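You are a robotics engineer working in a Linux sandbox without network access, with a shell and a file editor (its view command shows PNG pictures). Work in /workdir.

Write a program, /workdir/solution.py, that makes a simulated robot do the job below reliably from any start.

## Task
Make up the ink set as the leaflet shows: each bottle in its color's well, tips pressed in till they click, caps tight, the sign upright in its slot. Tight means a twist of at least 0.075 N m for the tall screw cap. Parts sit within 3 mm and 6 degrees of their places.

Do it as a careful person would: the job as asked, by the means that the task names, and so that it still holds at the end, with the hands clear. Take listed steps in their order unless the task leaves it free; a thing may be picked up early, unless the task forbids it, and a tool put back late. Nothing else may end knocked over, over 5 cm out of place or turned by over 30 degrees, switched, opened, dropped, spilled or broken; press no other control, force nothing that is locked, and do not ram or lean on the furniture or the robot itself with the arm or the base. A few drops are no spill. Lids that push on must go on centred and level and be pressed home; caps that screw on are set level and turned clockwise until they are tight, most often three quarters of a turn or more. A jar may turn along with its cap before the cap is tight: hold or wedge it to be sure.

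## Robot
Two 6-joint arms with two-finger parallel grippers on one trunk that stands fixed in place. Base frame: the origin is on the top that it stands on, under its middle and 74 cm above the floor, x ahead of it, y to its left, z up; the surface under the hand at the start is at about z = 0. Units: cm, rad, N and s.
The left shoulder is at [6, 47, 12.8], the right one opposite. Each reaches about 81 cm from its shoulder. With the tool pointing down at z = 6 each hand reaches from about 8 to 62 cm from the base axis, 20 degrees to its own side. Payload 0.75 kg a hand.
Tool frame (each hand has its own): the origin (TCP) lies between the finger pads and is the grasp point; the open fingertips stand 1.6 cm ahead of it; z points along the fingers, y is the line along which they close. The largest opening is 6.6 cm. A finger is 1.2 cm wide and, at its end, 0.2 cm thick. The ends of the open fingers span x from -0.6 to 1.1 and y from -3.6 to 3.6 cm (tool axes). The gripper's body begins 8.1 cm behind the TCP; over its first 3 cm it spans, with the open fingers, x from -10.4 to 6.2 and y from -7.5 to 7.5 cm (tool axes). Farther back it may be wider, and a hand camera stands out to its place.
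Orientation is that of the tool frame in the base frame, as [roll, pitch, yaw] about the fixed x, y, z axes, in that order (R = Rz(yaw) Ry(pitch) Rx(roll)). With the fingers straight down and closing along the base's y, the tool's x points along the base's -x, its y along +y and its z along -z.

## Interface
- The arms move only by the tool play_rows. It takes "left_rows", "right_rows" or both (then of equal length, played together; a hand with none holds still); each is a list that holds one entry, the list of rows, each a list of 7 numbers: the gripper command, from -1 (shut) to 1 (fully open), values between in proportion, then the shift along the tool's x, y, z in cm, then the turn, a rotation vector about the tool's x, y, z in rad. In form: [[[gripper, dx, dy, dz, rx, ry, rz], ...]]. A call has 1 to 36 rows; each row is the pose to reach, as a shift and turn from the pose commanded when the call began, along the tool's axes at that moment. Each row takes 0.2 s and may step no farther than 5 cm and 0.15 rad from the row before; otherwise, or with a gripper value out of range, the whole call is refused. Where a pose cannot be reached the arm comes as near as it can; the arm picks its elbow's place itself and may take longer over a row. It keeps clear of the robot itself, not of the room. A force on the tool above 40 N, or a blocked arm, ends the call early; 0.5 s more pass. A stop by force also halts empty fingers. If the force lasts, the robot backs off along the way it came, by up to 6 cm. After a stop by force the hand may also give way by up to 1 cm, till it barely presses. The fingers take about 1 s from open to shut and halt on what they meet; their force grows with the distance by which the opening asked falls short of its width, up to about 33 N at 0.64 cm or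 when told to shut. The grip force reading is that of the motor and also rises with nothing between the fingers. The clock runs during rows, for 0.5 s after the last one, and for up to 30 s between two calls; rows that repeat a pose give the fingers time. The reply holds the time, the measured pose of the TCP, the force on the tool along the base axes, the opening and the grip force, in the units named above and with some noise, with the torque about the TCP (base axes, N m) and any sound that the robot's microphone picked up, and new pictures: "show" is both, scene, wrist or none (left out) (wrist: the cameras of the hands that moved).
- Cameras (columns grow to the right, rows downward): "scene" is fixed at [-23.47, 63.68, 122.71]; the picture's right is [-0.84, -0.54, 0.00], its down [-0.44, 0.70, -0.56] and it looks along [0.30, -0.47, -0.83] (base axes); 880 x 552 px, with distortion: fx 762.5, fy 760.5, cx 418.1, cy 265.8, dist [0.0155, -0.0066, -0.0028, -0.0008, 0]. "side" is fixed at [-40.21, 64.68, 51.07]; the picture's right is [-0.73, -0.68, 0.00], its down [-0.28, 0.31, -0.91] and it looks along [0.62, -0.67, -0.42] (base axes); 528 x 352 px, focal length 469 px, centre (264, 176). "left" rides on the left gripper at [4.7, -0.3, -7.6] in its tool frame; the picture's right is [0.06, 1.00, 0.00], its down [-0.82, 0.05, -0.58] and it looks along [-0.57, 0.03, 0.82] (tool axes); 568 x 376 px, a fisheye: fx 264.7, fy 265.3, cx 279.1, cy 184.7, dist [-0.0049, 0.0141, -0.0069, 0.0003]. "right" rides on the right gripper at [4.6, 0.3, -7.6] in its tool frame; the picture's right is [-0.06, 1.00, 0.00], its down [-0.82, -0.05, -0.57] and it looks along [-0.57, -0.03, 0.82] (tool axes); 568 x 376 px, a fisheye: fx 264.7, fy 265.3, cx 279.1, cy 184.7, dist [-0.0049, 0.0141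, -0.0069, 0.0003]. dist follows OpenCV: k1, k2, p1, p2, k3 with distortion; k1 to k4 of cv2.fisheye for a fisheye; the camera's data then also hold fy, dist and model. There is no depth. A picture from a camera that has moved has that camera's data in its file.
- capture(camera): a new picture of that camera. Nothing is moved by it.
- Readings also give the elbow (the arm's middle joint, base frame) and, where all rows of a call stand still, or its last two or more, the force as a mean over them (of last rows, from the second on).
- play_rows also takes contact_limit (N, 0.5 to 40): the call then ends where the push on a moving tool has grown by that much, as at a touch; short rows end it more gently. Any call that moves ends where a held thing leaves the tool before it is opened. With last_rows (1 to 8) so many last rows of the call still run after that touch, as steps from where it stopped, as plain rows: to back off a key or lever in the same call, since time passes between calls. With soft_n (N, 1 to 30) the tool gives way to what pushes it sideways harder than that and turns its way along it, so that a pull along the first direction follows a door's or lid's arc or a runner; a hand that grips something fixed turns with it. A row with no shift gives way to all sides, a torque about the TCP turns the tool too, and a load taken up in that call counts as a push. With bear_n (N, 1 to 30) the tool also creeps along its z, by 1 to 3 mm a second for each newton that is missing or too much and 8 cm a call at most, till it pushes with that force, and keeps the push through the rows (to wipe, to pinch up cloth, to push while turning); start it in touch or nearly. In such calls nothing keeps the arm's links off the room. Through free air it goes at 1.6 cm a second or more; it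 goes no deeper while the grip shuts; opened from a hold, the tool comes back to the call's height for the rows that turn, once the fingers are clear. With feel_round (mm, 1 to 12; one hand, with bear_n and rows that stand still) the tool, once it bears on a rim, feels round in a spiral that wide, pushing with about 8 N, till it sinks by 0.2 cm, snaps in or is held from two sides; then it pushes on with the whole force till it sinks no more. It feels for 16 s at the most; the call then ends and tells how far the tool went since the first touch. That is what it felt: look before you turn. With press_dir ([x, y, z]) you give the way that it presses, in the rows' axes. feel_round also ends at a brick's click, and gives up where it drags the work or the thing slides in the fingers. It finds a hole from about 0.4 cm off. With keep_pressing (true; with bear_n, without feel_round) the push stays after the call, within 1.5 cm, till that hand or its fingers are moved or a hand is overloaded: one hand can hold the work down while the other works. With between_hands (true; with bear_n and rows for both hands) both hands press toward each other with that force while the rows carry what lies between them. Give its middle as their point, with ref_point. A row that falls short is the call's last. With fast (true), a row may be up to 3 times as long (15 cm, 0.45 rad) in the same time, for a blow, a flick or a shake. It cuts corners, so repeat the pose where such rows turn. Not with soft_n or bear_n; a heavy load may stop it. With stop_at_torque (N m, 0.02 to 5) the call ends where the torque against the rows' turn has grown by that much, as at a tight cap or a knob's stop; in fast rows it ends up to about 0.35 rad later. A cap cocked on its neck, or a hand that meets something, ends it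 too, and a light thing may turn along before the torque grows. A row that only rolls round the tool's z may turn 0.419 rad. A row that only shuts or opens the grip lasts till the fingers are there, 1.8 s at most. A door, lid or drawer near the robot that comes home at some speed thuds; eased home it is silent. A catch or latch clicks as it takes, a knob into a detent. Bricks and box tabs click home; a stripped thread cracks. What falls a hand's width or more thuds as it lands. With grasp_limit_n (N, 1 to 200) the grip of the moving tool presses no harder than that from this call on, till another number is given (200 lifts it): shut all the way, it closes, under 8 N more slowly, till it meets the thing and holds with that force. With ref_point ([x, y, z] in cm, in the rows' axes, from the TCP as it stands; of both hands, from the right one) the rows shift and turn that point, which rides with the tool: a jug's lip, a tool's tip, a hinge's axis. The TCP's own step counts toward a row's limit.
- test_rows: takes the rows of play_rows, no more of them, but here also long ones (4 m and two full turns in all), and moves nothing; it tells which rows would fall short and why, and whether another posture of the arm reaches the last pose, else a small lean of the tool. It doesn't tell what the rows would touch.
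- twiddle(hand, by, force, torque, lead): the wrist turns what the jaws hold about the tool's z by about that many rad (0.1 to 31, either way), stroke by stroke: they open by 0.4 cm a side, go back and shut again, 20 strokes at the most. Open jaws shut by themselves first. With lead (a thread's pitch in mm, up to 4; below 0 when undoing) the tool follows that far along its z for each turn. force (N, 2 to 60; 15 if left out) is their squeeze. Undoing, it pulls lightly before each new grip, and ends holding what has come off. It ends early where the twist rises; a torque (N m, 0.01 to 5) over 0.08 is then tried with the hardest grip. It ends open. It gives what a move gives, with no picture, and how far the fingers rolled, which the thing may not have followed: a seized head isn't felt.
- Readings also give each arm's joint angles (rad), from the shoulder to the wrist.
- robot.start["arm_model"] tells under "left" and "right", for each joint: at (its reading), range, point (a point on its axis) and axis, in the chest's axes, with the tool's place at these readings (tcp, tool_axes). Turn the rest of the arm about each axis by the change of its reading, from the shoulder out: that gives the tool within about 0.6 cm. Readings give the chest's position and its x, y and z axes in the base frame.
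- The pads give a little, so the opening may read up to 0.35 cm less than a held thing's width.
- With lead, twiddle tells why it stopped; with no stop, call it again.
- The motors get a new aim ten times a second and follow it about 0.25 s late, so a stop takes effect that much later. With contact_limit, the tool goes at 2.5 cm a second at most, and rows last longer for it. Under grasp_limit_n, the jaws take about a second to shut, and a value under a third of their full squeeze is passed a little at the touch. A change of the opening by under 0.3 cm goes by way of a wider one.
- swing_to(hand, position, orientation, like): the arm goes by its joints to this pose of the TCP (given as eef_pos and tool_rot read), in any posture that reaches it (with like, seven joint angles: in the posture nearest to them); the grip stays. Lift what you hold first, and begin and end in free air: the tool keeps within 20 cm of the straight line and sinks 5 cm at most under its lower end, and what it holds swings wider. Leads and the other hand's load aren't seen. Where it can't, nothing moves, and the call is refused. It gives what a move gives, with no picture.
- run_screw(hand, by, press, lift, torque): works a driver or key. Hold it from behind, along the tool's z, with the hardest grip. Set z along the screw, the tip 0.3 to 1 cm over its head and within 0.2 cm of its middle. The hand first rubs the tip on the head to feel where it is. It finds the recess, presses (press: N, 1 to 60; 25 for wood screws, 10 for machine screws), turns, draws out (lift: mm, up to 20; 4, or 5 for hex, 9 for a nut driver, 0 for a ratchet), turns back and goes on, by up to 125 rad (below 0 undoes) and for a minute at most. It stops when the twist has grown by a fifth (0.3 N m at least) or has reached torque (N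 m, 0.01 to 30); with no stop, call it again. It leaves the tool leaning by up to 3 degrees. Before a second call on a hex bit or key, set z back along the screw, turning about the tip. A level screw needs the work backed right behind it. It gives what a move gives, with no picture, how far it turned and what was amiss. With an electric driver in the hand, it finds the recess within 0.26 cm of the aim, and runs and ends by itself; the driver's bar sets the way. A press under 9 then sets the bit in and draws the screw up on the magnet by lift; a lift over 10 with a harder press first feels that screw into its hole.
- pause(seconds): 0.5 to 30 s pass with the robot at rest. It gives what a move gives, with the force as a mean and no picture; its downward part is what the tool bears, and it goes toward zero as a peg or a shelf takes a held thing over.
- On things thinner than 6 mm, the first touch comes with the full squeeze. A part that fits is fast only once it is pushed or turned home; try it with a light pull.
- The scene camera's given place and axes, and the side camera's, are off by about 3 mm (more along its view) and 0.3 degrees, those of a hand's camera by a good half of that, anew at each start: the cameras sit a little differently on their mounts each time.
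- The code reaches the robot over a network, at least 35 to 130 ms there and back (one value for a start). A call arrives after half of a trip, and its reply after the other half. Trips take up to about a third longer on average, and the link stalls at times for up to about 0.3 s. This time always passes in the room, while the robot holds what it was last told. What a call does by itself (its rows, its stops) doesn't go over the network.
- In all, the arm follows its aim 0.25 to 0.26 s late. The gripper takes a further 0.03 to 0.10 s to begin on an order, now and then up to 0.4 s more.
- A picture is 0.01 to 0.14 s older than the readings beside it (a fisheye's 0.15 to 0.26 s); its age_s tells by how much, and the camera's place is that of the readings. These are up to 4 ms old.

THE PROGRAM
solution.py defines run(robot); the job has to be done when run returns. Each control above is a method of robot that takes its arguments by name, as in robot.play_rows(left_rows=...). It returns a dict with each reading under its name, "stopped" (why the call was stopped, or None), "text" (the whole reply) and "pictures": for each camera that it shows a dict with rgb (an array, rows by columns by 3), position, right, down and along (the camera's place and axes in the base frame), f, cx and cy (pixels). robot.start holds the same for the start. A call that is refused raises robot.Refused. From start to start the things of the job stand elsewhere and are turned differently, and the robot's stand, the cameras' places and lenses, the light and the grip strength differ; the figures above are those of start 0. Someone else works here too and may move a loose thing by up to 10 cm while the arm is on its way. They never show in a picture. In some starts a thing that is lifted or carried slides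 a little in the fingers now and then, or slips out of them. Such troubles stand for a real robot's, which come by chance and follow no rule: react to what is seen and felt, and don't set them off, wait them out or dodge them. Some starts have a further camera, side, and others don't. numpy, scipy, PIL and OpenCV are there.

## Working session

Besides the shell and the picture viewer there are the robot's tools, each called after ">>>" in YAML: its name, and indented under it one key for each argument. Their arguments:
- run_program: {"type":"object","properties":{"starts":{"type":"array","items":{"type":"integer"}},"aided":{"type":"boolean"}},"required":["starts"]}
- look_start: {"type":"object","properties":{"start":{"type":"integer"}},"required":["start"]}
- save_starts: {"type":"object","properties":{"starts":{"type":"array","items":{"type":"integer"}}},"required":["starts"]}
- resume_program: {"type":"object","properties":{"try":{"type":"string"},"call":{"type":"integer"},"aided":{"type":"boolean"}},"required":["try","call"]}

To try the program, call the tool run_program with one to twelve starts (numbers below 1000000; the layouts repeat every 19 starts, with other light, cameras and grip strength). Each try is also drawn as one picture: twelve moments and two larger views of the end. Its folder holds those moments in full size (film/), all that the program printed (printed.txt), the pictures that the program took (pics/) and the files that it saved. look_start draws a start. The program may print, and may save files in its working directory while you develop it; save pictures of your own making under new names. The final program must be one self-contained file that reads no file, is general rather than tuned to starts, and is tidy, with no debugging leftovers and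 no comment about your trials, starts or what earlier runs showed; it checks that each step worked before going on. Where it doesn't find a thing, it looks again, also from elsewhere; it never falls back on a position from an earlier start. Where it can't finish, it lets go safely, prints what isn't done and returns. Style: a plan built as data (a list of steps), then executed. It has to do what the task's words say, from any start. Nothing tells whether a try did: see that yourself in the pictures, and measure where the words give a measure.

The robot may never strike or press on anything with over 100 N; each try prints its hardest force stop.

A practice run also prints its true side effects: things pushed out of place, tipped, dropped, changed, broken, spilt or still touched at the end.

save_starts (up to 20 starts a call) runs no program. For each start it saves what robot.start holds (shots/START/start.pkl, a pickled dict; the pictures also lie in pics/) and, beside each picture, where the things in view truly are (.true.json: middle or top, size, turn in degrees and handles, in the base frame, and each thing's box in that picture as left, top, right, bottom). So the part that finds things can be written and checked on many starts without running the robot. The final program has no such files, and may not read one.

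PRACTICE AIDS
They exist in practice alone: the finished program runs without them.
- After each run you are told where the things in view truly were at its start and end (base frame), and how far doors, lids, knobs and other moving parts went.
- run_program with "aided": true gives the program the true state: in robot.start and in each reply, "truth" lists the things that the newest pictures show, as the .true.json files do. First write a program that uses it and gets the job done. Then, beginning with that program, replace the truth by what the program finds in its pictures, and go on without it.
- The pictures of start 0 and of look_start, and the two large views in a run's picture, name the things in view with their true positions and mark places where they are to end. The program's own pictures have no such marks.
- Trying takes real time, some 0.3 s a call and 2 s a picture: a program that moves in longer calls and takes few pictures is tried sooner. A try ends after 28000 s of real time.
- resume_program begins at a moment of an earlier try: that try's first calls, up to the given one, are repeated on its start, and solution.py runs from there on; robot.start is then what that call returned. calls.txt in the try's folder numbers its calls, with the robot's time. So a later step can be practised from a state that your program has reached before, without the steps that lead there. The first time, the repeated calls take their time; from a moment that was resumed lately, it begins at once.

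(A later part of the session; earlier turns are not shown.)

>>> run_program:
  starts: [114,115,116,117,118,119,121,122,124,125,126,132]
  aided: true

```text
start 114: the program ran to its end; ended at 1341 s after 805 calls; force stops 0; side effects: none; picture: runs/041_start114/film.png
truly, at the start (base frame, cm): square red bottle middle [6.7, 27.1, 1.4], turned -142.0 degrees; square orange bottle middle [32.2, 17.0, 4.3], turned 25.0 degrees; square yellow bottle middle [14.8, 12.3, 4.3], turned 62.0 degrees; square green bottle middle [41.6, 13.0, 4.3], turned -118.0 degrees; square blue bottle middle [32.1, 34.8, 3.1], turned 109.0 degrees; square purple bottle middle [18.7, 5.6, 4.3], turned -162.0 degrees; rainbow sign middle [43.7, 0.0, 7.5], turned -90.0 degrees; dropper tip middle [52.4, -30.7, 0.7], turned -84.0 degrees; tall screw cap middle [27.8, -35.3, 1.2], turned 179.0 degrees; dropper tip middle [38.4, -26.9, 2.8], turned 88.0 degrees; tall screw cap middle [15.2, 0.4, 3.3], turned 111.0 degrees; dropper tip middle [16.3, -13.9, 2.8], turned -81.0 degrees; tall screw cap middle [17.8, -35.1, 1.2], turned 11.0 degrees; dropper tip middle [13.7, 7.8, 2.8], turned 30.0 degrees; tall screw cap middle [43.8, -14.2, 3.3], turned -12.0 degrees; dropper tip middle [41.9, -34.3, 1.6], turned -55.0 degrees
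truly, at the end (base frame, cm): square red bottle middle [25.9, 7.0, 6.3], turned 179.0 degrees; square orange bottle middle [26.0, 0.0, 6.3], turned -1.0 degrees; square yellow bottle middle [26.0, -7.0, 6.3], turned 89.0 degrees; square green bottle middle [32.7, 7.0, 6.3], turned 179.0 degrees; square blue bottle middle [32.7, 0.1, 6.3], turned 89.0 degrees; square purple bottle middle [32.8, -7.0, 6.3], turned -91.0 degrees; rainbow sign middle [37.1, 0.0, 9.5], turned -90.0 degrees; dropper tip middle [32.8, -7.0, 10.3], turned -47.0 degrees; tall screw cap middle [26.0, -7.0, 10.3], turned 97.0 degrees; tall screw cap middle [32.7, 7.0, 10.3], turned 133.0 degrees; dropper tip middle [32.8, 0.1, 10.3], turned -151.0 degrees; tall screw cap middle [32.8, -7.0, 10.3], turned -141.0 degrees; dropper tip middle [32.7, 7.0, 10.3], turned 50.0 degrees; tall screw cap middle [25.9, 7.0, 10.3], turned 11.0 degrees; dropper tip middle [26.0, -7.0, 10.3], turned -12.0 degrees; tall screw cap middle [32.7, 0.1, 10.3], turned -10.0 degrees
purple tip clicked in: the tip has not clicked
real 2286 cpu 136 calls 805

start 115: the program ran to its end; ended at 1257 s after 761 calls; force stops 0; side effects: none; picture: runs/041_start115/film.png
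truly, at the start (base frame, cm): square red bottle middle [33.2, 15.9, 4.3], turned 170.0 degrees; square orange bottle middle [44.4, 9.5, 4.3], turned -19.0 degrees; square yellow bottle middle [21.4, 9.0, 4.3], turned -119.0 degrees; square green bottle middle [32.8, 29.3, 3.1], turned -123.0 degrees; square blue bottle middle [46.0, 30.8, 1.4], turned 174.0 degrees; square purple bottle middle [12.0, 17.2, 1.4], turned 73.0 degrees; rainbow sign middle [48.7, -5.0, 7.5], turned -90.0 degrees; dropper tip middle [27.3, -33.4, 2.8], turned 166.0 degrees; tall screw cap middle [22.1, -7.0, 3.3], turned 83.0 degrees; dropper tip middle [51.1, -24.9, 2.8], turned -91.0 degrees; tall screw cap middle [13.6, -26.1, 2.1], turned -79.0 degrees; dropper tip middle [32.1, -32.2, 2.8], turned 150.0 degrees; tall screw cap middle [50.1, -29.7, 3.3], turned -47.0 degrees; dropper tip middle [20.4, -19.8, 2.8], turned 160.0 degrees; tall screw cap middle [31.8, -21.5, 3.3], turned 10.0 degrees; dropper tip middle [45.7, -41.2, 0.7], turned -180.0 degrees
truly, at the end (base frame, cm): square red bottle middle [30.9, 2.1, 6.3], turned 90.0 degrees; square orange bottle middle [31.0, -4.9, 6.3], turned -92.0 degrees; square yellow bottle middle [31.0, -11.9, 6.3], turned -92.0 degrees; square green bottle middle [37.8, 2.1, 6.3], turned 178.0 degrees; square blue bottle middle [37.8, -4.9, 6.3], turned -92.0 degrees; square purple bottle middle [37.8, -11.9, 6.3], turned -92.0 degrees; rainbow sign middle [42.2, -5.0, 9.5], turned -90.0 degrees; tall screw cap middle [37.8, 2.1, 10.3], turned 79.0 degrees; dropper tip middle [37.8, -4.9, 10.3], turned -115.0 degrees; tall screw cap middle [37.8, -4.9, 10.3], turned -80.0 degrees; tall screw cap middle [37.8, -11.9, 10.3], turned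 -71.0 degrees; dropper tip middle [31.0, 2.1, 10.3], turned -132.0 degrees; tall screw cap middle [30.9, 2.1, 10.3], turned -79.0 degrees; tall screw cap middle [31.0, -11.9, 10.3], turned 111.0 degrees; dropper tip middle [37.8, 2.1, 10.3], turned -28.0 degrees; tall screw cap middle [31.0, -4.9, 10.3], turned -76.0 degrees
real 2097 cpu 126 calls 761

start 116: the program ran to its end; ended at 1406 s after 812 calls; force stops 0; side effects: none; picture: runs/041_start116/film.png
truly, at the start (base frame, cm): square red bottle middle [30.8, 22.0, 4.3], turned 106.0 degrees; square orange bottle middle [5.9, 26.2, 3.1], turned -32.0 degrees; square yellow bottle middle [19.4, 39.2, 3.1], turned 119.0 degrees; square green bottle middle [12.9, 31.6, 4.3], turned -64.0 degrees; square blue bottle middle [27.4, 36.1, 4.3], turned 90.0 degrees; square purple bottle middle [31.4, 40.7, 3.1], turned -156.0 degrees; rainbow sign middle [38.7, 5.0, 7.5], turned -90.0 degrees; dropper tip middle [36.4, -7.5, 2.8], turned 88.0 degrees; tall screw cap middle [19.5, -29.8, 1.2], turned -2.0 degrees; dropper tip middle [35.6, -28.2, 1.6], turned -105.0 degrees; tall screw cap middle [45.5, -19.7, 1.2], turned 80.0 degrees; dropper tip middle [4.0, -25.7, 0.8], turned 91.0 degrees; tall screw cap middle [35.1, -14.8, 3.3], turned -41.0 degrees; dropper tip middle [10.2, 5.6, 2.8], turned -17.0 degrees; tall screw cap middle [5.3, -18.8, 2.1], turned -75.0 degrees; dropper tip middle [13.1, -5.2, 2.8], turned -145.0 degrees
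truly, at the end (base frame, cm): square red bottle middle [21.0, 12.1, 6.3], turned 88.0 degrees; square orange bottle middle [20.9, 5.1, 6.3], turned -2.0 degrees; square yellow bottle middle [20.9, -2.0, 6.3], turned 0.0 degrees; square green bottle middle [27.8, 12.0, 6.3], turned -92.0 degrees; square blue bottle middle [27.7, 5.0, 6.3], turned -2.0 degrees; square purple bottle middle [27.7, -2.0, 6.3], turned 88.0 degrees; rainbow sign middle [38.4, 5.0, 7.4], turned -90.0 degrees; tall screw cap middle [20.9, 5.1, 10.3], turned 150.0 degrees; dropper tip middle [20.9, -1.9, 10.3], turned -83.0 degrees; tall screw cap middle [45.5, -19.7, 1.2], turned 80.0 degrees; dropper tip middle [27.7, -2.0, 10.3], turned -109.0 degrees; tall screw cap middle [27.8, 12.0, 10.3], turned -66.0 degrees; tall screw cap middle [27.7, 5.0, 10.3], turned -77.0 degrees; tall screw cap middle [27.7, -2.0, 10.3], turned -97.0 degrees; tall screw cap middle [21.0, 12.1, 10.3], turned -45.0 degrees; ink set leaflet middle [53.0, 5.0, 13.3], turned -90.0 degrees
yellow cap tight: the cap cannot be gripped as it seems to lie
yellow cap tight: the cap cannot be gripped as it seems to lie
yellow cap tight: the cap cannot be gripped as it seems to lie
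yellow cap tight: the cap cannot be gripped as it seems to lie
yellow cap tight: the cap cannot be gripped as it seems to lie
yellow cap tight: the cap cannot be gripped as it seems to lie
yellow cap tight: the cap cannot be gripped as it seems to lie
yellow cap tight: the cap cannot be gripped as it seems to lie
Not done: yellow cap tight
ABORTED
real 2263 cpu 152 calls 812

start 117: the program ran to its end; ended at 1369 s after 824 calls; force stops 0; side effects: none; picture: runs/041_start117/film.png
truly, at the start (base frame, cm): square red bottle middle [47.5, 13.9, 4.3], turned 2.0 degrees; square orange bottle middle [25.9, 40.1, 3.1], turned 180.0 degrees; square yellow bottle middle [43.4, 35.9, 4.3], turned 9.0 degrees; square green bottle middle [57.3, 38.1, 1.4], turned 3.0 degrees; square blue bottle middle [41.7, 26.5, 4.3], turned 71.0 degrees; square purple bottle middle [36.7, 41.2, 1.4], turned -177.0 degrees; rainbow sign middle [48.7, 5.0, 7.5], turned -90.0 degrees; dropper tip middle [18.4, -12.3, 2.8], turned -174.0 degrees; tall screw cap middle [32.3, -15.5, 3.3], turned 120.0 degrees; dropper tip middle [53.0, -22.2, 1.6], turned 127.0 degrees; tall screw cap middle [49.2, -2.5, 3.3], turned -25.0 degrees; dropper tip middle [16.7, -28.7, 1.6], turned -148.0 degrees; tall screw cap middle [32.9, -31.6, 2.1], turned 39.0 degrees; dropper tip middle [20.3, 8.5, 2.8], turned -169.0 degrees; tall screw cap middle [40.2, -9.0, 3.3], turned 103.0 degrees; dropper tip middle [20.7, -28.1, 1.6], turned 58.0 degrees
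truly, at the end (base frame, cm): square red bottle middle [30.8, 12.1, 6.3], turned -1.0 degrees; square orange bottle middle [30.8, 5.1, 6.3], turned 88.0 degrees; square yellow bottle middle [30.8, -1.9, 6.3], turned -91.0 degrees; square green bottle middle [37.6, 12.1, 6.3], turned -2.0 degrees; square blue bottle middle [37.6, 5.1, 6.3], turned -2.0 degrees; square purple bottle middle [37.6, -1.9, 6.3], turned 89.0 degrees; rainbow sign middle [41.9, 5.1, 9.5], turned -90.0 degrees; dropper tip middle [30.8, 12.1, 10.3], turned -154.0 degrees; tall screw cap middle [37.6, 5.1, 10.3], turned -176.0 degrees; tall screw cap middle [37.6, 12.1, 10.3], turned -27.0 degrees; tall screw cap middle [30.8, -1.9, 10.3], turned 84.0 degrees; tall screw cap middle [30.8, 12.1, 10.3], turned 79.0 degrees; tall screw cap middle [37.6, -1.9, 10.3], turned 70.0 degrees; tall screw cap middle [30.8, 5.1, 10.3], turned -95.0 degrees
real 2200 cpu 125 calls 824

start 118: the program ran to its end; ended at 1536 s after 1010 calls; force stops 0; side effects: none; picture: runs/041_start118/film.png
truly, at the start (base frame, cm): square red bottle middle [21.0, 9.9, 4.3], turned -4.0 degrees; square orange bottle middle [46.2, 13.0, 4.3], turned -145.0 degrees; square yellow bottle middle [29.8, 15.0, 4.3], turned -109.0 degrees; square green bottle middle [21.2, 1.1, 4.3], turned -33.0 degrees; square blue bottle middle [24.7, 29.9, 3.1], turned -66.0 degrees; square purple bottle middle [36.3, 18.1, 4.3], turned -134.0 degrees; rainbow sign middle [48.7, -5.0, 7.5], turned -90.0 degrees; dropper tip middle [15.9, -36.8, 1.6], turned 62.0 degrees; tall screw cap middle [19.2, -13.7, 3.3], turned 149.0 degrees; dropper tip middle [49.7, -31.2, 2.8], turned -1.0 degrees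; tall screw cap middle [44.0, -42.6, 2.1], turned 84.0 degrees; dropper tip middle [21.1, -7.8, 2.8], turned -51.0 degrees; tall screw cap middle [14.4, -21.9, 1.2], turned -89.0 degrees; dropper tip middle [20.0, -4.6, 2.8], turned -95.0 degrees; tall screw cap middle [16.7, -27.8, 2.1], turned -33.0 degrees; dropper tip middle [39.0, -34.8, 2.8], turned -90.0 degrees
truly, at the end (base frame, cm): square red bottle middle [30.8, 2.5, 6.3], turned -2.0 degrees; square orange bottle middle [30.8, -4.5, 6.3], turned 179.0 degrees; square yellow bottle middle [30.8, -11.5, 6.3], turned -92.0 degrees; square green bottle middle [37.6, 2.5, 6.3], turned -91.0 degrees; square blue bottle middle [37.6, -4.4, 6.3], turned 89.0 degrees; square purple bottle middle [37.6, -11.5, 6.3], turned -91.0 degrees; rainbow sign middle [41.9, -4.4, 9.5], turned -90.0 degrees; tall screw cap middle [37.6, 2.5, 10.3], turned 173.0 degrees; tall screw cap middle [30.8, -11.5, 10.3], turned 127.0 degrees; dropper tip middle [30.9, 2.6, 10.3], turned -51.0 degrees; tall screw cap middle [37.6, -4.4, 10.3], turned -175.0 degrees; tall screw cap middle [30.8, -4.5, 10.3], turned -33.0 degrees; dropper tip middle [37.6, -11.5, 10.3], turned -69.0 degrees; tall screw cap middle [30.8, 2.5, 10.3], turned 93.0 degrees; dropper tip middle [37.6, -4.4, 10.3], turned -151.0 degrees; tall screw cap middle [37.6, -11.5, 10.3], turned 17.0 degrees
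yellow bottle in its well: the yellow bottle does not go in
real 2370 cpu 124 calls 1010

start 119: the program ran to its end; ended at 1381 s after 841 calls; force stops 0; side effects: none; picture: runs/041_start119/film.png
truly, at the start (base frame, cm): square red bottle middle [49.8, 22.0, 4.3], turned 36.0 degrees; square orange bottle middle [18.4, 16.4, 4.3], turned -32.0 degrees; square yellow bottle middle [48.9, 34.2, 4.3], turned 106.0 degrees; square green bottle middle [21.7, 29.8, 4.3], turned -43.0 degrees; square blue bottle middle [50.3, -8.9, 4.3], turned 17.0 degrees; square purple bottle middle [47.0, 27.7, 4.3], turned 0.0 degrees; rainbow sign middle [48.7, 5.0, 7.5], turned -90.0 degrees; dropper tip middle [19.6, -29.3, 1.6], turned -32.0 degrees; tall screw cap middle [44.2, -28.2, 2.1], turned 73.0 degrees; dropper tip middle [14.7, -24.2, 0.7], turned -89.0 degrees; tall screw cap middle [21.1, 10.8, 3.3], turned -105.0 degrees; dropper tip middle [30.4, -8.7, 2.8], turned -176.0 degrees; tall screw cap middle [46.4, -4.2, 3.3], turned -114.0 degrees; dropper tip middle [18.7, -0.4, 2.8], turned 76.0 degrees; tall screw cap middle [36.1, -28.6, 2.1], turned 9.0 degrees; dropper tip middle [43.7, -13.1, 2.8], turned -177.0 degrees
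truly, at the end (base frame, cm): square red bottle middle [31.0, 12.0, 6.3], turned -1.0 degrees; square orange bottle middle [31.0, 5.0, 6.3], turned -92.0 degrees; square yellow bottle middle [31.0, -2.0, 6.3], turned -1.0 degrees; square green bottle middle [37.8, 12.0, 6.3], turned -92.0 degrees; square blue bottle middle [37.8, 5.0, 6.3], turned 88.0 degrees; square purple bottle middle [37.8, -2.0, 6.3], turned -92.0 degrees; rainbow sign middle [42.0, 5.0, 9.5], turned -90.0 degrees; dropper tip middle [31.0, -2.0, 10.3], turned 14.0 degrees; tall screw cap middle [31.0, 5.0, 10.3], turned 139.0 degrees; dropper tip middle [37.8, -2.0, 10.3], turned 134.0 degrees; tall screw cap middle [37.8, 12.0, 10.3], turned -39.0 degrees; dropper tip middle [31.0, 12.0, 10.3], turned -154.0 degrees; tall screw cap middle [31.0, 12.0, 10.3], turned -138.0 degrees; dropper tip middle [37.8, 12.0, 10.3], turned 96.0 degrees; tall screw cap middle [37.8, -2.0, 10.3], turned 30.0 degrees; dropper tip middle [37.8, 5.0, 10.3], turned -179.0 degrees
sign in its slot: the sign leans
real 2323 cpu 136 calls 841

start 121: the program ran to its end; ended at 1344 s after 794 calls; force stops 0; side effects: none; picture: runs/041_start121/film.png
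truly, at the start (base frame, cm): square red bottle middle [9.8, 22.5, 4.3], turned 90.0 degrees; square orange bottle middle [13.7, -7.6, 4.3], turned 5.0 degrees; square yellow bottle middle [29.2, 18.3, 4.3], turned 46.0 degrees; square green bottle middle [11.5, 17.7, 4.3], turned 36.0 degrees; square blue bottle middle [41.6, 26.3, 4.3], turned 158.0 degrees; square purple bottle middle [10.5, 28.5, 4.3], turned 55.0 degrees; rainbow sign middle [38.7, 0.0, 7.5], turned -90.0 degrees; dropper tip middle [42.9, -27.6, 1.6], turned -166.0 degrees; tall screw cap middle [35.1, -36.6, 2.1], turned 161.0 degrees; dropper tip middle [18.7, -36.4, 1.6], turned 14.0 degrees; tall screw cap middle [15.4, -17.5, 3.3], turned -107.0 degrees; dropper tip middle [3.5, -29.1, 0.7], turned 16.0 degrees; tall screw cap middle [21.1, -30.9, 3.3], turned -175.0 degrees; dropper tip middle [9.2, -19.0, 2.8], turned 13.0 degrees; tall screw cap middle [4.3, -20.9, 2.1], turned -95.0 degrees; dropper tip middle [10.9, 5.1, 2.8], turned 10.0 degrees
truly, at the end (base frame, cm): square red bottle middle [20.9, 6.9, 6.3], turned 89.0 degrees; square orange bottle middle [21.0, -0.1, 6.3], turned 89.0 degrees; square yellow bottle middle [21.0, -7.1, 6.3], turned -1.0 degrees; square green bottle middle [27.7, 6.9, 6.3], turned -1.0 degrees; square blue bottle middle [27.8, 0.0, 6.3], turned 180.0 degrees; square purple bottle middle [27.8, -7.1, 6.3], turned 179.0 degrees; rainbow sign middle [32.2, 0.0, 9.5], turned -90.0 degrees; tall screw cap middle [27.8, -7.1, 10.3], turned -154.0 degrees; tall screw cap middle [20.9, 6.9, 10.3], turned 163.0 degrees; dropper tip middle [27.8, -7.1, 10.3], turned 180.0 degrees; tall screw cap middle [21.0, -0.1, 10.3], turned 162.0 degrees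; tall screw cap middle [27.8, 0.0, 10.3], turned -140.0 degrees; dropper tip middle [27.7, 6.9, 10.3], turned 53.0 degrees; tall screw cap middle [21.0, -7.1, 10.3], turned 12.0 degrees; dropper tip middle [20.9, 6.9, 10.3], turned -96.0 degrees; tall screw cap middle [27.7, 6.9, 10.3], turned -127.0 degrees
sign in its slot: the sign leans
real 2194 cpu 123 calls 794

start 122: the program ran to its end; ended at 1320 s after 757 calls; force stops 0; side effects: none; picture: runs/041_start122/film.png
truly, at the start (base frame, cm): square red bottle middle [36.4, 14.7, 4.3], turned 8.0 degrees; square orange bottle middle [31.3, 34.6, 3.1], turned 18.0 degrees; square yellow bottle middle [35.7, 27.1, 4.3], turned 73.0 degrees; square green bottle middle [43.4, 27.6, 4.3], turned -150.0 degrees; square blue bottle middle [23.7, 10.7, 4.3], turned -5.0 degrees; square purple bottle middle [47.6, 36.1, 3.1], turned 37.0 degrees; rainbow sign middle [48.7, 0.0, 7.5], turned -90.0 degrees; dropper tip middle [50.5, -6.9, 2.8], turned -164.0 degrees; tall screw cap middle [27.7, -29.3, 3.3], turned 54.0 degrees; dropper tip middle [15.6, -28.5, 1.6], turned -177.0 degrees; tall screw cap middle [39.0, -35.0, 2.1], turned -178.0 degrees; dropper tip middle [34.1, -28.0, 2.8], turned -109.0 degrees; tall screw cap middle [23.3, -25.7, 3.3], turned 6.0 degrees; dropper tip middle [24.3, -35.0, 1.6], turned 149.0 degrees; tall screw cap middle [18.9, -33.0, 2.1], turned -71.0 degrees; dropper tip middle [35.4, -23.8, 2.8], turned 131.0 degrees
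truly, at the end (base frame, cm): square red bottle middle [30.9, 7.1, 6.3], turned 0.0 degrees; square orange bottle middle [31.0, 0.1, 6.3], turned -1.0 degrees; square yellow bottle middle [31.0, -6.9, 6.3], turned 89.0 degrees; square green bottle middle [37.7, 7.2, 6.3], turned -180.0 degrees; square blue bottle middle [37.8, 0.1, 6.3], turned -91.0 degrees; square purple bottle middle [37.8, -6.9, 6.3], turned -91.0 degrees; rainbow sign middle [42.0, 0.1, 9.5], turned -90.0 degrees; tall screw cap middle [31.0, 0.1, 10.3], turned 99.0 degrees; dropper tip middle [37.8, -6.9, 10.3], turned 136.0 degrees; tall screw cap middle [31.0, -6.9, 10.3], turned -157.0 degrees; tall screw cap middle [37.8, 0.1, 10.3], turned -41.0 degrees; tall screw cap middle [37.8, -6.9, 10.3], turned -72.0 degrees; tall screw cap middle [30.9, 7.1, 10.3], turned -160.0 degrees; dropper tip middle [30.9, 7.1, 10.3], turned 6.0 degrees; tall screw cap middle [37.7, 7.2, 10.3], turned -24.0 degrees
sign in its slot: the sign leans
real 2154 cpu 111 calls 757

start 124: the program ran to its end; ended at 787 s after 581 calls; force stops 0; side effects: none; picture: runs/041_start124/film.png
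truly, at the start (base frame, cm): square red bottle middle [43.7, 40.8, 3.1], turned -115.0 degrees; square orange bottle middle [21.0, -9.6, 4.3], turned -93.0 degrees; square yellow bottle middle [33.1, 29.4, 4.3], turned 32.0 degrees; square green bottle middle [34.2, 34.6, 4.3], turned -85.0 degrees; square blue bottle middle [20.1, 19.6, 4.3], turned 117.0 degrees; square purple bottle middle [14.8, 30.1, 4.3], turned 135.0 degrees; rainbow sign middle [43.7, 5.0, 7.5], turned -90.0 degrees; dropper tip middle [8.6, 12.8, 1.6], turned 29.0 degrees; tall screw cap middle [47.9, -29.5, 1.2], turned -157.0 degrees; dropper tip middle [14.3, 7.6, 2.8], turned 51.0 degrees; tall screw cap middle [26.6, -14.3, 3.3], turned 103.0 degrees; dropper tip middle [15.2, 1.4, 2.8], turned -9.0 degrees; tall screw cap middle [50.5, -22.8, 1.2], turned -94.0 degrees; dropper tip middle [21.7, -31.3, 1.6], turned 72.0 degrees; tall screw cap middle [39.5, -23.1, 3.3], turned 86.0 degrees; dropper tip middle [45.9, -15.0, 2.8], turned 82.0 degrees
truly, at the end (base frame, cm): square red bottle middle [26.0, 12.1, 6.3], turned 180.0 degrees; square orange bottle middle [25.9, 5.1, 6.3], turned -90.0 degrees; square yellow bottle middle [25.9, -1.9, 6.3], turned 0.0 degrees; square green bottle middle [32.7, 12.1, 6.3], turned -90.0 degrees; square blue bottle middle [32.7, 5.1, 6.3], turned 90.0 degrees; square purple bottle middle [32.6, -1.9, 6.3], turned -90.0 degrees; rainbow sign middle [43.4, 5.0, 7.4], turned -90.0 degrees; dropper tip middle [32.7, 12.1, 10.3], turned 51.0 degrees; tall screw cap middle [47.9, -29.5, 1.2], turned -157.0 degrees; dropper tip middle [26.0, 12.1, 10.3], turned 73.0 degrees; tall screw cap middle [26.6, -14.3, 3.3], turned 103.0 degrees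; dropper tip middle [32.7, 5.1, 10.3], turned 13.0 degrees; tall screw cap middle [50.5, -22.8, 1.2], turned -94.0 degrees; dropper tip middle [21.7, -31.3, 1.6], turned 72.0 degrees; tall screw cap middle [39.5, -23.1, 3.3], turned 86.0 degrees; dropper tip middle [25.1, 8.8, 4.0], turned 104.0 degrees
orange tip clicked in: the tip has not clicked
orange tip clicked in: the tip has not clicked
orange tip clicked in: the tip has not clicked
orange tip clicked in: the tip has not clicked
orange tip clicked in: the tip has not clicked
orange tip clicked in: the tip has not clicked
orange tip clicked in: the tip has not clicked
orange tip clicked in: the tip has not clicked
Not done: orange tip clicked in
ABORTED
real 1355 cpu 105 calls 581

start 125: the program ran to its end; ended at 904 s after 534 calls; force stops 0; side effects: none; picture: runs/041_start125/film.png
truly, at the start (base frame, cm): square red bottle middle [2.1, 21.5, 1.4], turned -108.0 degrees; square orange bottle middle [21.1, 36.4, 4.3], turned -81.0 degrees; square yellow bottle middle [12.2, 30.4, 4.3], turned 164.0 degrees; square green bottle middle [40.2, 39.8, 3.1], turned -64.0 degrees; square blue bottle middle [39.1, 18.6, 4.3], turned 144.0 degrees; square purple bottle middle [41.5, 31.6, 4.3], turned 94.0 degrees; rainbow sign middle [38.7, 5.0, 7.5], turned -90.0 degrees; dropper tip middle [7.2, -29.1, 1.6], turned 152.0 degrees; tall screw cap middle [35.3, -16.7, 3.3], turned 57.0 degrees; dropper tip middle [14.9, 12.6, 2.8], turned 1.0 degrees; tall screw cap middle [27.2, -32.5, 2.1], turned 149.0 degrees; dropper tip middle [39.9, -17.7, 2.8], turned 55.0 degrees; tall screw cap middle [6.4, -24.7, 2.1], turned -57.0 degrees; dropper tip middle [34.0, -29.3, 1.6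], turned 144.0 degrees; tall screw cap middle [10.5, -18.0, 3.3], turned -118.0 degrees; dropper tip middle [40.4, -10.0, 2.8], turned -135.0 degrees
truly, at the end (base frame, cm): square red bottle middle [20.9, 12.1, 6.3], turned 90.0 degrees; square orange bottle middle [21.0, 5.1, 6.3], turned -180.0 degrees; square yellow bottle middle [21.0, -2.0, 6.3], turned -180.0 degrees; square green bottle middle [27.7, 12.0, 6.3], turned -180.0 degrees; square blue bottle middle [27.8, 5.0, 6.3], turned -180.0 degrees; square purple bottle middle [27.8, -1.9, 6.3], turned 0.0 degrees; rainbow sign middle [38.4, 5.0, 7.4], turned -90.0 degrees; dropper tip middle [7.2, -29.1, 1.6], turned 152.0 degrees; tall screw cap middle [35.3, -16.7, 3.3], turned 57.0 degrees; dropper tip middle [27.7, 12.0, 10.3], turned -67.0 degrees; tall screw cap middle [27.2, -32.5, 2.1], turned 149.0 degrees; dropper tip middle [27.8, 5.1, 10.3], turned 143.0 degrees; tall screw cap middle [6.4, -24.7, 2.1], turned -57.0 degrees; dropper tip middle [27.8, -1.9, 10.3], turned -171.0 degrees; tall screw cap middle [10.5, -18.0, 3.3], turned -118.0 degrees; dropper tip middle [20.9, 12.1, 10.3], turned -89.0 degrees
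green tip clicked in: the tip was not between the fingers
yellow tip clicked in: the tip cannot be gripped as it seems to lie
yellow tip clicked in: the tip cannot be gripped as it seems to lie
yellow tip clicked in: the tip cannot be gripped as it seems to lie
yellow tip clicked in: the tip cannot be gripped as it seems to lie
yellow tip clicked in: the tip cannot be gripped as it seems to lie
yellow tip clicked in: the tip cannot be gripped as it seems to lie
yellow tip clicked in: the tip cannot be gripped as it seems to lie
ABORTED
real 1415 cpu 152 calls 534

start 126: the program ran to its end; ended at 2084 s after 1150 calls; force stops 0; side effects: none; picture: runs/041_start126/film.png
truly, at the start (base frame, cm): square red bottle middle [25.2, 19.1, 4.3], turned -110.0 degrees; square orange bottle middle [22.6, -4.5, 4.3], turned -105.0 degrees; square yellow bottle middle [15.4, 27.1, 3.1], turned -106.0 degrees; square green bottle middle [39.8, 33.2, 4.3], turned 11.0 degrees; square blue bottle middle [32.1, 20.9, 4.3], turned -43.0 degrees; square purple bottle middle [48.5, 40.9, 3.1], turned -137.0 degrees; rainbow sign middle [48.7, 5.0, 7.5], turned -90.0 degrees; dropper tip middle [36.7, -29.0, 1.6], turned -45.0 degrees; tall screw cap middle [16.2, -26.6, 2.1], turned -33.0 degrees; dropper tip middle [32.8, -15.7, 2.8], turned 33.0 degrees; tall screw cap middle [50.0, -20.8, 3.3], turned -98.0 degrees; dropper tip middle [24.6, -29.7, 1.6], turned 46.0 degrees; tall screw cap middle [20.9, -25.3, 3.3], turned -99.0 degrees; dropper tip middle [37.9, -17.7, 2.8], turned 96.0 degrees; tall screw cap middle [31.0, -29.7, 2.1], turned -138.0 degrees; dropper tip middle [23.8, 4.3, 2.8], turned -5.0 degrees
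truly, at the end (base frame, cm): square red bottle middle [30.9, 12.0, 6.3], turned 178.0 degrees; square orange bottle middle [30.9, 5.0, 6.3], turned -92.0 degrees; square yellow bottle middle [30.8, -2.0, 6.3], turned -90.0 degrees; square green bottle middle [37.7, 12.0, 6.3], turned -92.0 degrees; square blue bottle middle [37.7, 5.0, 6.3], turned -92.0 degrees; square purple bottle middle [42.2, -2.1, 5.1], turned 3.0 degrees; rainbow sign middle [48.4, 5.0, 7.4], turned -90.0 degrees; tall screw cap middle [46.2, -1.9, 3.2], turned 100.0 degrees; tall screw cap middle [37.7, 5.0, 10.3], turned -33.0 degrees; dropper tip middle [30.8, -2.0, 10.3], turned 113.0 degrees; tall screw cap middle [30.9, 5.0, 10.3], turned -32.0 degrees; tall screw cap middle [37.7, -8.7, 2.4], turned 172.0 degrees; tall screw cap middle [37.7, 12.0, 10.3], turned 38.0 degrees; tall screw cap middle [30.9, 12.0, 10.3], turned -85.0 degrees
purple cap tight: the cap was not between the fingers
purple cap tight: the cap was not between the fingers
ABORTED
real 3203 cpu 320 calls 1150

start 132: the program ran to its end; ended at 1446 s after 865 calls; force stops 0; side effects: none; picture: runs/041_start132/film.png
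truly, at the start (base frame, cm): square red bottle middle [9.0, 28.6, 1.4], turned 170.0 degrees; square orange bottle middle [21.3, 36.3, 1.4], turned -99.0 degrees; square yellow bottle middle [6.9, 14.1, 1.4], turned -3.0 degrees; square green bottle middle [20.2, 18.1, 4.3], turned -30.0 degrees; square blue bottle middle [26.1, 34.6, 3.1], turned 164.0 degrees; square purple bottle middle [33.1, 23.3, 4.3], turned -54.0 degrees; rainbow sign middle [43.7, 0.0, 7.5], turned -90.0 degrees; dropper tip middle [40.3, -17.7, 2.8], turned -18.0 degrees; tall screw cap middle [50.3, -29.6, 1.2], turned 90.0 degrees; dropper tip middle [15.9, 6.6, 2.8], turned 35.0 degrees; tall screw cap middle [15.6, -33.9, 2.1], turned 42.0 degrees; dropper tip middle [32.5, -29.7, 2.8], turned -59.0 degrees; tall screw cap middle [43.5, -29.8, 3.3], turned -20.0 degrees; dropper tip middle [44.1, -20.8, 2.8], turned -115.0 degrees; tall screw cap middle [15.8, -9.9, 3.3], turned 95.0 degrees; dropper tip middle [16.5, -1.4, 2.8], turned -30.0 degrees
truly, at the end (base frame, cm): square red bottle middle [25.7, 7.3, 6.3], turned 178.0 degrees; square orange bottle middle [25.7, 0.3, 6.3], turned -2.0 degrees; square yellow bottle middle [25.7, -6.7, 6.3], turned -1.0 degrees; square green bottle middle [32.5, 7.3, 6.3], turned -92.0 degrees; square blue bottle middle [32.5, 0.3, 6.3], turned 90.0 degrees; square purple bottle middle [32.5, -6.7, 6.3], turned -91.0 degrees; rainbow sign middle [36.9, 0.3, 9.5], turned -90.0 degrees; dropper tip middle [32.5, 0.3, 10.3], turned 4.0 degrees; tall screw cap middle [32.5, 0.3, 10.3], turned -179.0 degrees; dropper tip middle [32.5, 7.3, 10.3], turned 32.0 degrees; tall screw cap middle [32.5, -6.7, 10.3], turned 63.0 degrees; dropper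 tip middle [25.7, -6.7, 10.3], turned -60.0 degrees; tall screw cap middle [25.7, 0.3, 10.3], turned 24.0 degrees; dropper tip middle [25.7, 0.3, 10.3], turned -93.0 degrees; tall screw cap middle [32.5, 7.3, 10.3], turned 115.0 degrees; dropper tip middle [25.7, 7.3, 10.3], turned -53.0 degrees
real 2286 cpu 153 calls 865
```

```bash
cd /workdir/dev; wc -l src/*.py; ls /workdir/runs | tail -20
```

```text
  167 src/p1_geometry.py
   72 src/p2_models.py
  381 src/p3_vision.py
  192 src/p4_finding.py
  315 src/p5_arm.py
  102 src/p6_planning.py
  250 src/p7_bench.py
  324 src/p8_job.py
   48 src/p9_plan.py
 1851 total
037_start7
038_start10
038_start12
038_start2
038_start7
039_start2
039_start4
040_start4
041_start114
041_start115
041_start116
041_start117
041_start118
041_start119
041_start121
041_start122
041_start124
041_start125
041_start126
041_start132
```

```bash
cd /workdir/dev; cat src/p6_*.py; cat src/p9_*.py
```

```text
# ---------------------------------------------------------------------------------------------
# Choosing grips
# ---------------------------------------------------------------------------------------------

TILT_STEP = np.radians(7.5)
TILTS = [TILT_STEP * count for count in sorted(range(-19, 20), key=abs)]

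# A hold is a part's pose, spun so that the grip applies to it.  A move takes a part from one hold to another.
Hold = namedtuple("Hold", "cost pose")
Move = namedtuple("Move", "cost arm grip source target")
# The joint readings of a grip that has led to trouble, and what that adds to its cost.
Setback = namedtuple("Setback", "arm q penalty")


def grip_pose(kind, tilt):
    """The tool in a part's frame, with the fingers at this angle to its axis."""
    return shift(z=kind.grip + 0.25 * abs(np.sin(2 * tilt))) @ pointing_down(0, tilt) @ inverse(shift(*kind.pad))


def jaws_for(kind):
    return 3.0 if kind is SIGN else 2 * kind.radius + 1.5


def arm_room(arm, q):
    """How far the arm stays from the walls and the mast, and its hand from its own forearm and foot."""
    elbow, wrist, tool = arm.links(q)
    forearm = np.linspace(elbow[:3, 3], wrist[:3, 3], 8)
    bends = apply(arm.base, [apply(elbow, -X * UPPER_ARM[0]), *forearm])
    bracket, core = apply(tool, box_corners(*HAND_BLOCKS[2])), apply(tool, HAND_CORE)
    return min(Obstacles(WALLS).clearance(bends, 9) - 3.5,
               Obstacles(MAST).clearance(forearm, 9) - 4,
               Obstacles([rod(forearm[0], forearm[-1], 3)]).clearance(bracket, 9),
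               Obstacles([post(0, 0, 6, shift(*arm.shoulder[:2]))]).clearance(core, 20) - 12.2)


class NoGrip(Trouble):
    """A part cannot be gripped where it is."""


class GripPlanner:
    def __init__(self, arms, kind, solids, setbacks):
        self.arms, self.kind, self.setbacks = arms, kind, setbacks
        self.things, self.floors = Obstacles(solids), Obstacles(FLOORS)
        self.known = {}

    def strain(self, arm, tool):
        """How awkward this pose of the open hand is; infinite if it is out of reach or has no room."""
        q = arm.joints_for(tool, 0.06) if tool[2, 2] < -0.45 else None
        if q is None or q[ELBOW] < 0.45:
            return np.inf
        body = apply(tool, HAND_POINTS)
        fingers = apply(tool, np.vstack(both_fingers(FINGER_POINTS, jaws_for(self.kind))))
        if self.floors.clearance(fingers) < 0.03 or self.floors.clearance(body) < 0.5:
            return np.inf
        room = min(self.things.clearance(fingers, 1.5), self.things.clearance(body, 2.0) - 0.5, arm_room(arm, q) - 1.8)
        if room < 0.2 or arm_room(arm, arm.lifted(q, 6)) < 0:
            return np.inf
        penalty = sum(old.penalty for old in self.setbacks if old.arm is arm and np.linalg.norm(q - old.q) < 0.3)
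        return (penalty + 0.4 / room + 0.6 / (q[ELBOW] - 0.2) + max(0, q[ELBOW] - 2.4) + max(0, q[WAIST] - 1.9)
                + 2 * max(0, 0.7 - q[WRIST]) + 0.1 * abs(q[FOREARM]) + 0.02 * q[ROLL] ** 2)

    def hold(self, arm, pose, tilt):
        key = arm.side, pose.tobytes(), tilt
            spun = [pose @ turn(Z * spin) for spin in self.kind.spins]
            self.known[key] = cheapest(Hold(self.strain(arm, one @ grip_pose(self.kind, tilt)), one)
                                       for one in spun if abs(one[2, 1]) < 0.25)

    def can_grip(self, pose):
        return any(self.hold(arm, pose, tilt) for tilt in TILTS for arm in self.arms)

    def move(self, source, target, steepest):
        best = None
        for tilt, arm in itertools.product(TILTS, self.arms):
            cost = 1.2 * abs(tilt) + tilt ** 2 if target[2, 2] > 0.9 else 0.1 * abs(np.cos(tilt))
            if abs(tilt) <= steepest and not (best and best.cost < cost + 0.5):
                first = self.hold(arm, source, tilt)
                second = first and self.hold(arm, target, tilt)
                if second:
                    cost += first.cost + second.cost
                    best = cheapest([best, Move(cost, arm, grip_pose(self.kind, tilt), first.pose, second.pose)])
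        return best

    def first_move(self, source, goal, spots):
        """The first move on the shortest way to a goal, which may set the part down on free spots meanwhile."""
        upright = [standing(*spot) for spot in spots]
        fallen = [lying(self.kind, *spot, yaw) for spot in spots for yaw in ANY_TURN[::2]]
        for stops in itertools.chain([()], zip(upright + fallen), itertools.product(fallen, upright)):
            moves = []
            for start, end in zip((source, *stops), (*stops, goal)):
                moves.append(all(moves) and self.move(start, end, 0.7 if end is goal else np.pi))
            if all(moves):
                return moves[0], not stops
        raise NoGrip(f"there is no room to grip the {self.kind.name}")


def cheapest(choices):
    possible = [choice for choice in choices if choice and choice.cost < np.inf]
    return min(possible, key=lambda choice: choice.cost, default=None)




# ---------------------------------------------------------------------------------------------
# The plan
# ---------------------------------------------------------------------------------------------

Step = namedtuple("Step", "goal action arguments needs")
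ATTEMPTS = 8


def make_plan():
    """The leaflet's steps in its order, each taken through the wells from left to right."""
    inks = sorted(COLOURS, key=lambda name: (-COLOURS[name].well[1], -COLOURS[name].well[0]))
    return [Step("tray found", Job.find_station, (), None),
            Step("table surveyed", Job.survey, (), "tray found"),
            Step("parts out of tight corners", Job.clear_corners, (), "table surveyed"),
            *(Step(f"{ink} bottle in its well", Job.seat_bottle, (ink,), "table surveyed") for ink in inks),
            *(Step(f"{ink} tip clicked in", Job.press_tip_in, (ink,), f"{ink} bottle in its well") for ink in inks),
            *(Step(f"{ink} cap tight", Job.screw_cap_on, (ink,), f"{ink} tip clicked in") for ink in inks),
            Step("sign in its slot", Job.stand_sign, (), "table surveyed"),
            Step("hands clear", Job.clear_hands, (), "tray found")]


def carry_out(job, step):
    """Take a step, and take it again after trouble.  Tells whether it has worked."""
    troubles = Trouble, job.robot.Refused, ValueError  # the last is raised by a fit with nothing to go on
    job.setbacks, attempts = [], 0
    while attempts < ATTEMPTS:
        try:
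            TRACE("STEP", step.goal, CHECKPOINT(job, step))
            step.action(job, *step.arguments)
            return True
        except troubles as trouble:
            print(f"{step.goal}: {trouble}")
            TRACE("TROUBLE", trouble, _tb.format_exc() if isinstance(trouble, ValueError) else "")
            attempts += getattr(trouble, "attempts_used", 1)
            with contextlib.suppress(*troubles):
                job.recover(trouble)
    return False


def run(robot):
    job, done = Job(robot), {None}
    for step in make_plan():
        if step.needs in done and carry_out(job, step):
            done.add(step.goal)
        else:
            print(f"Not done: {step.goal}")
```

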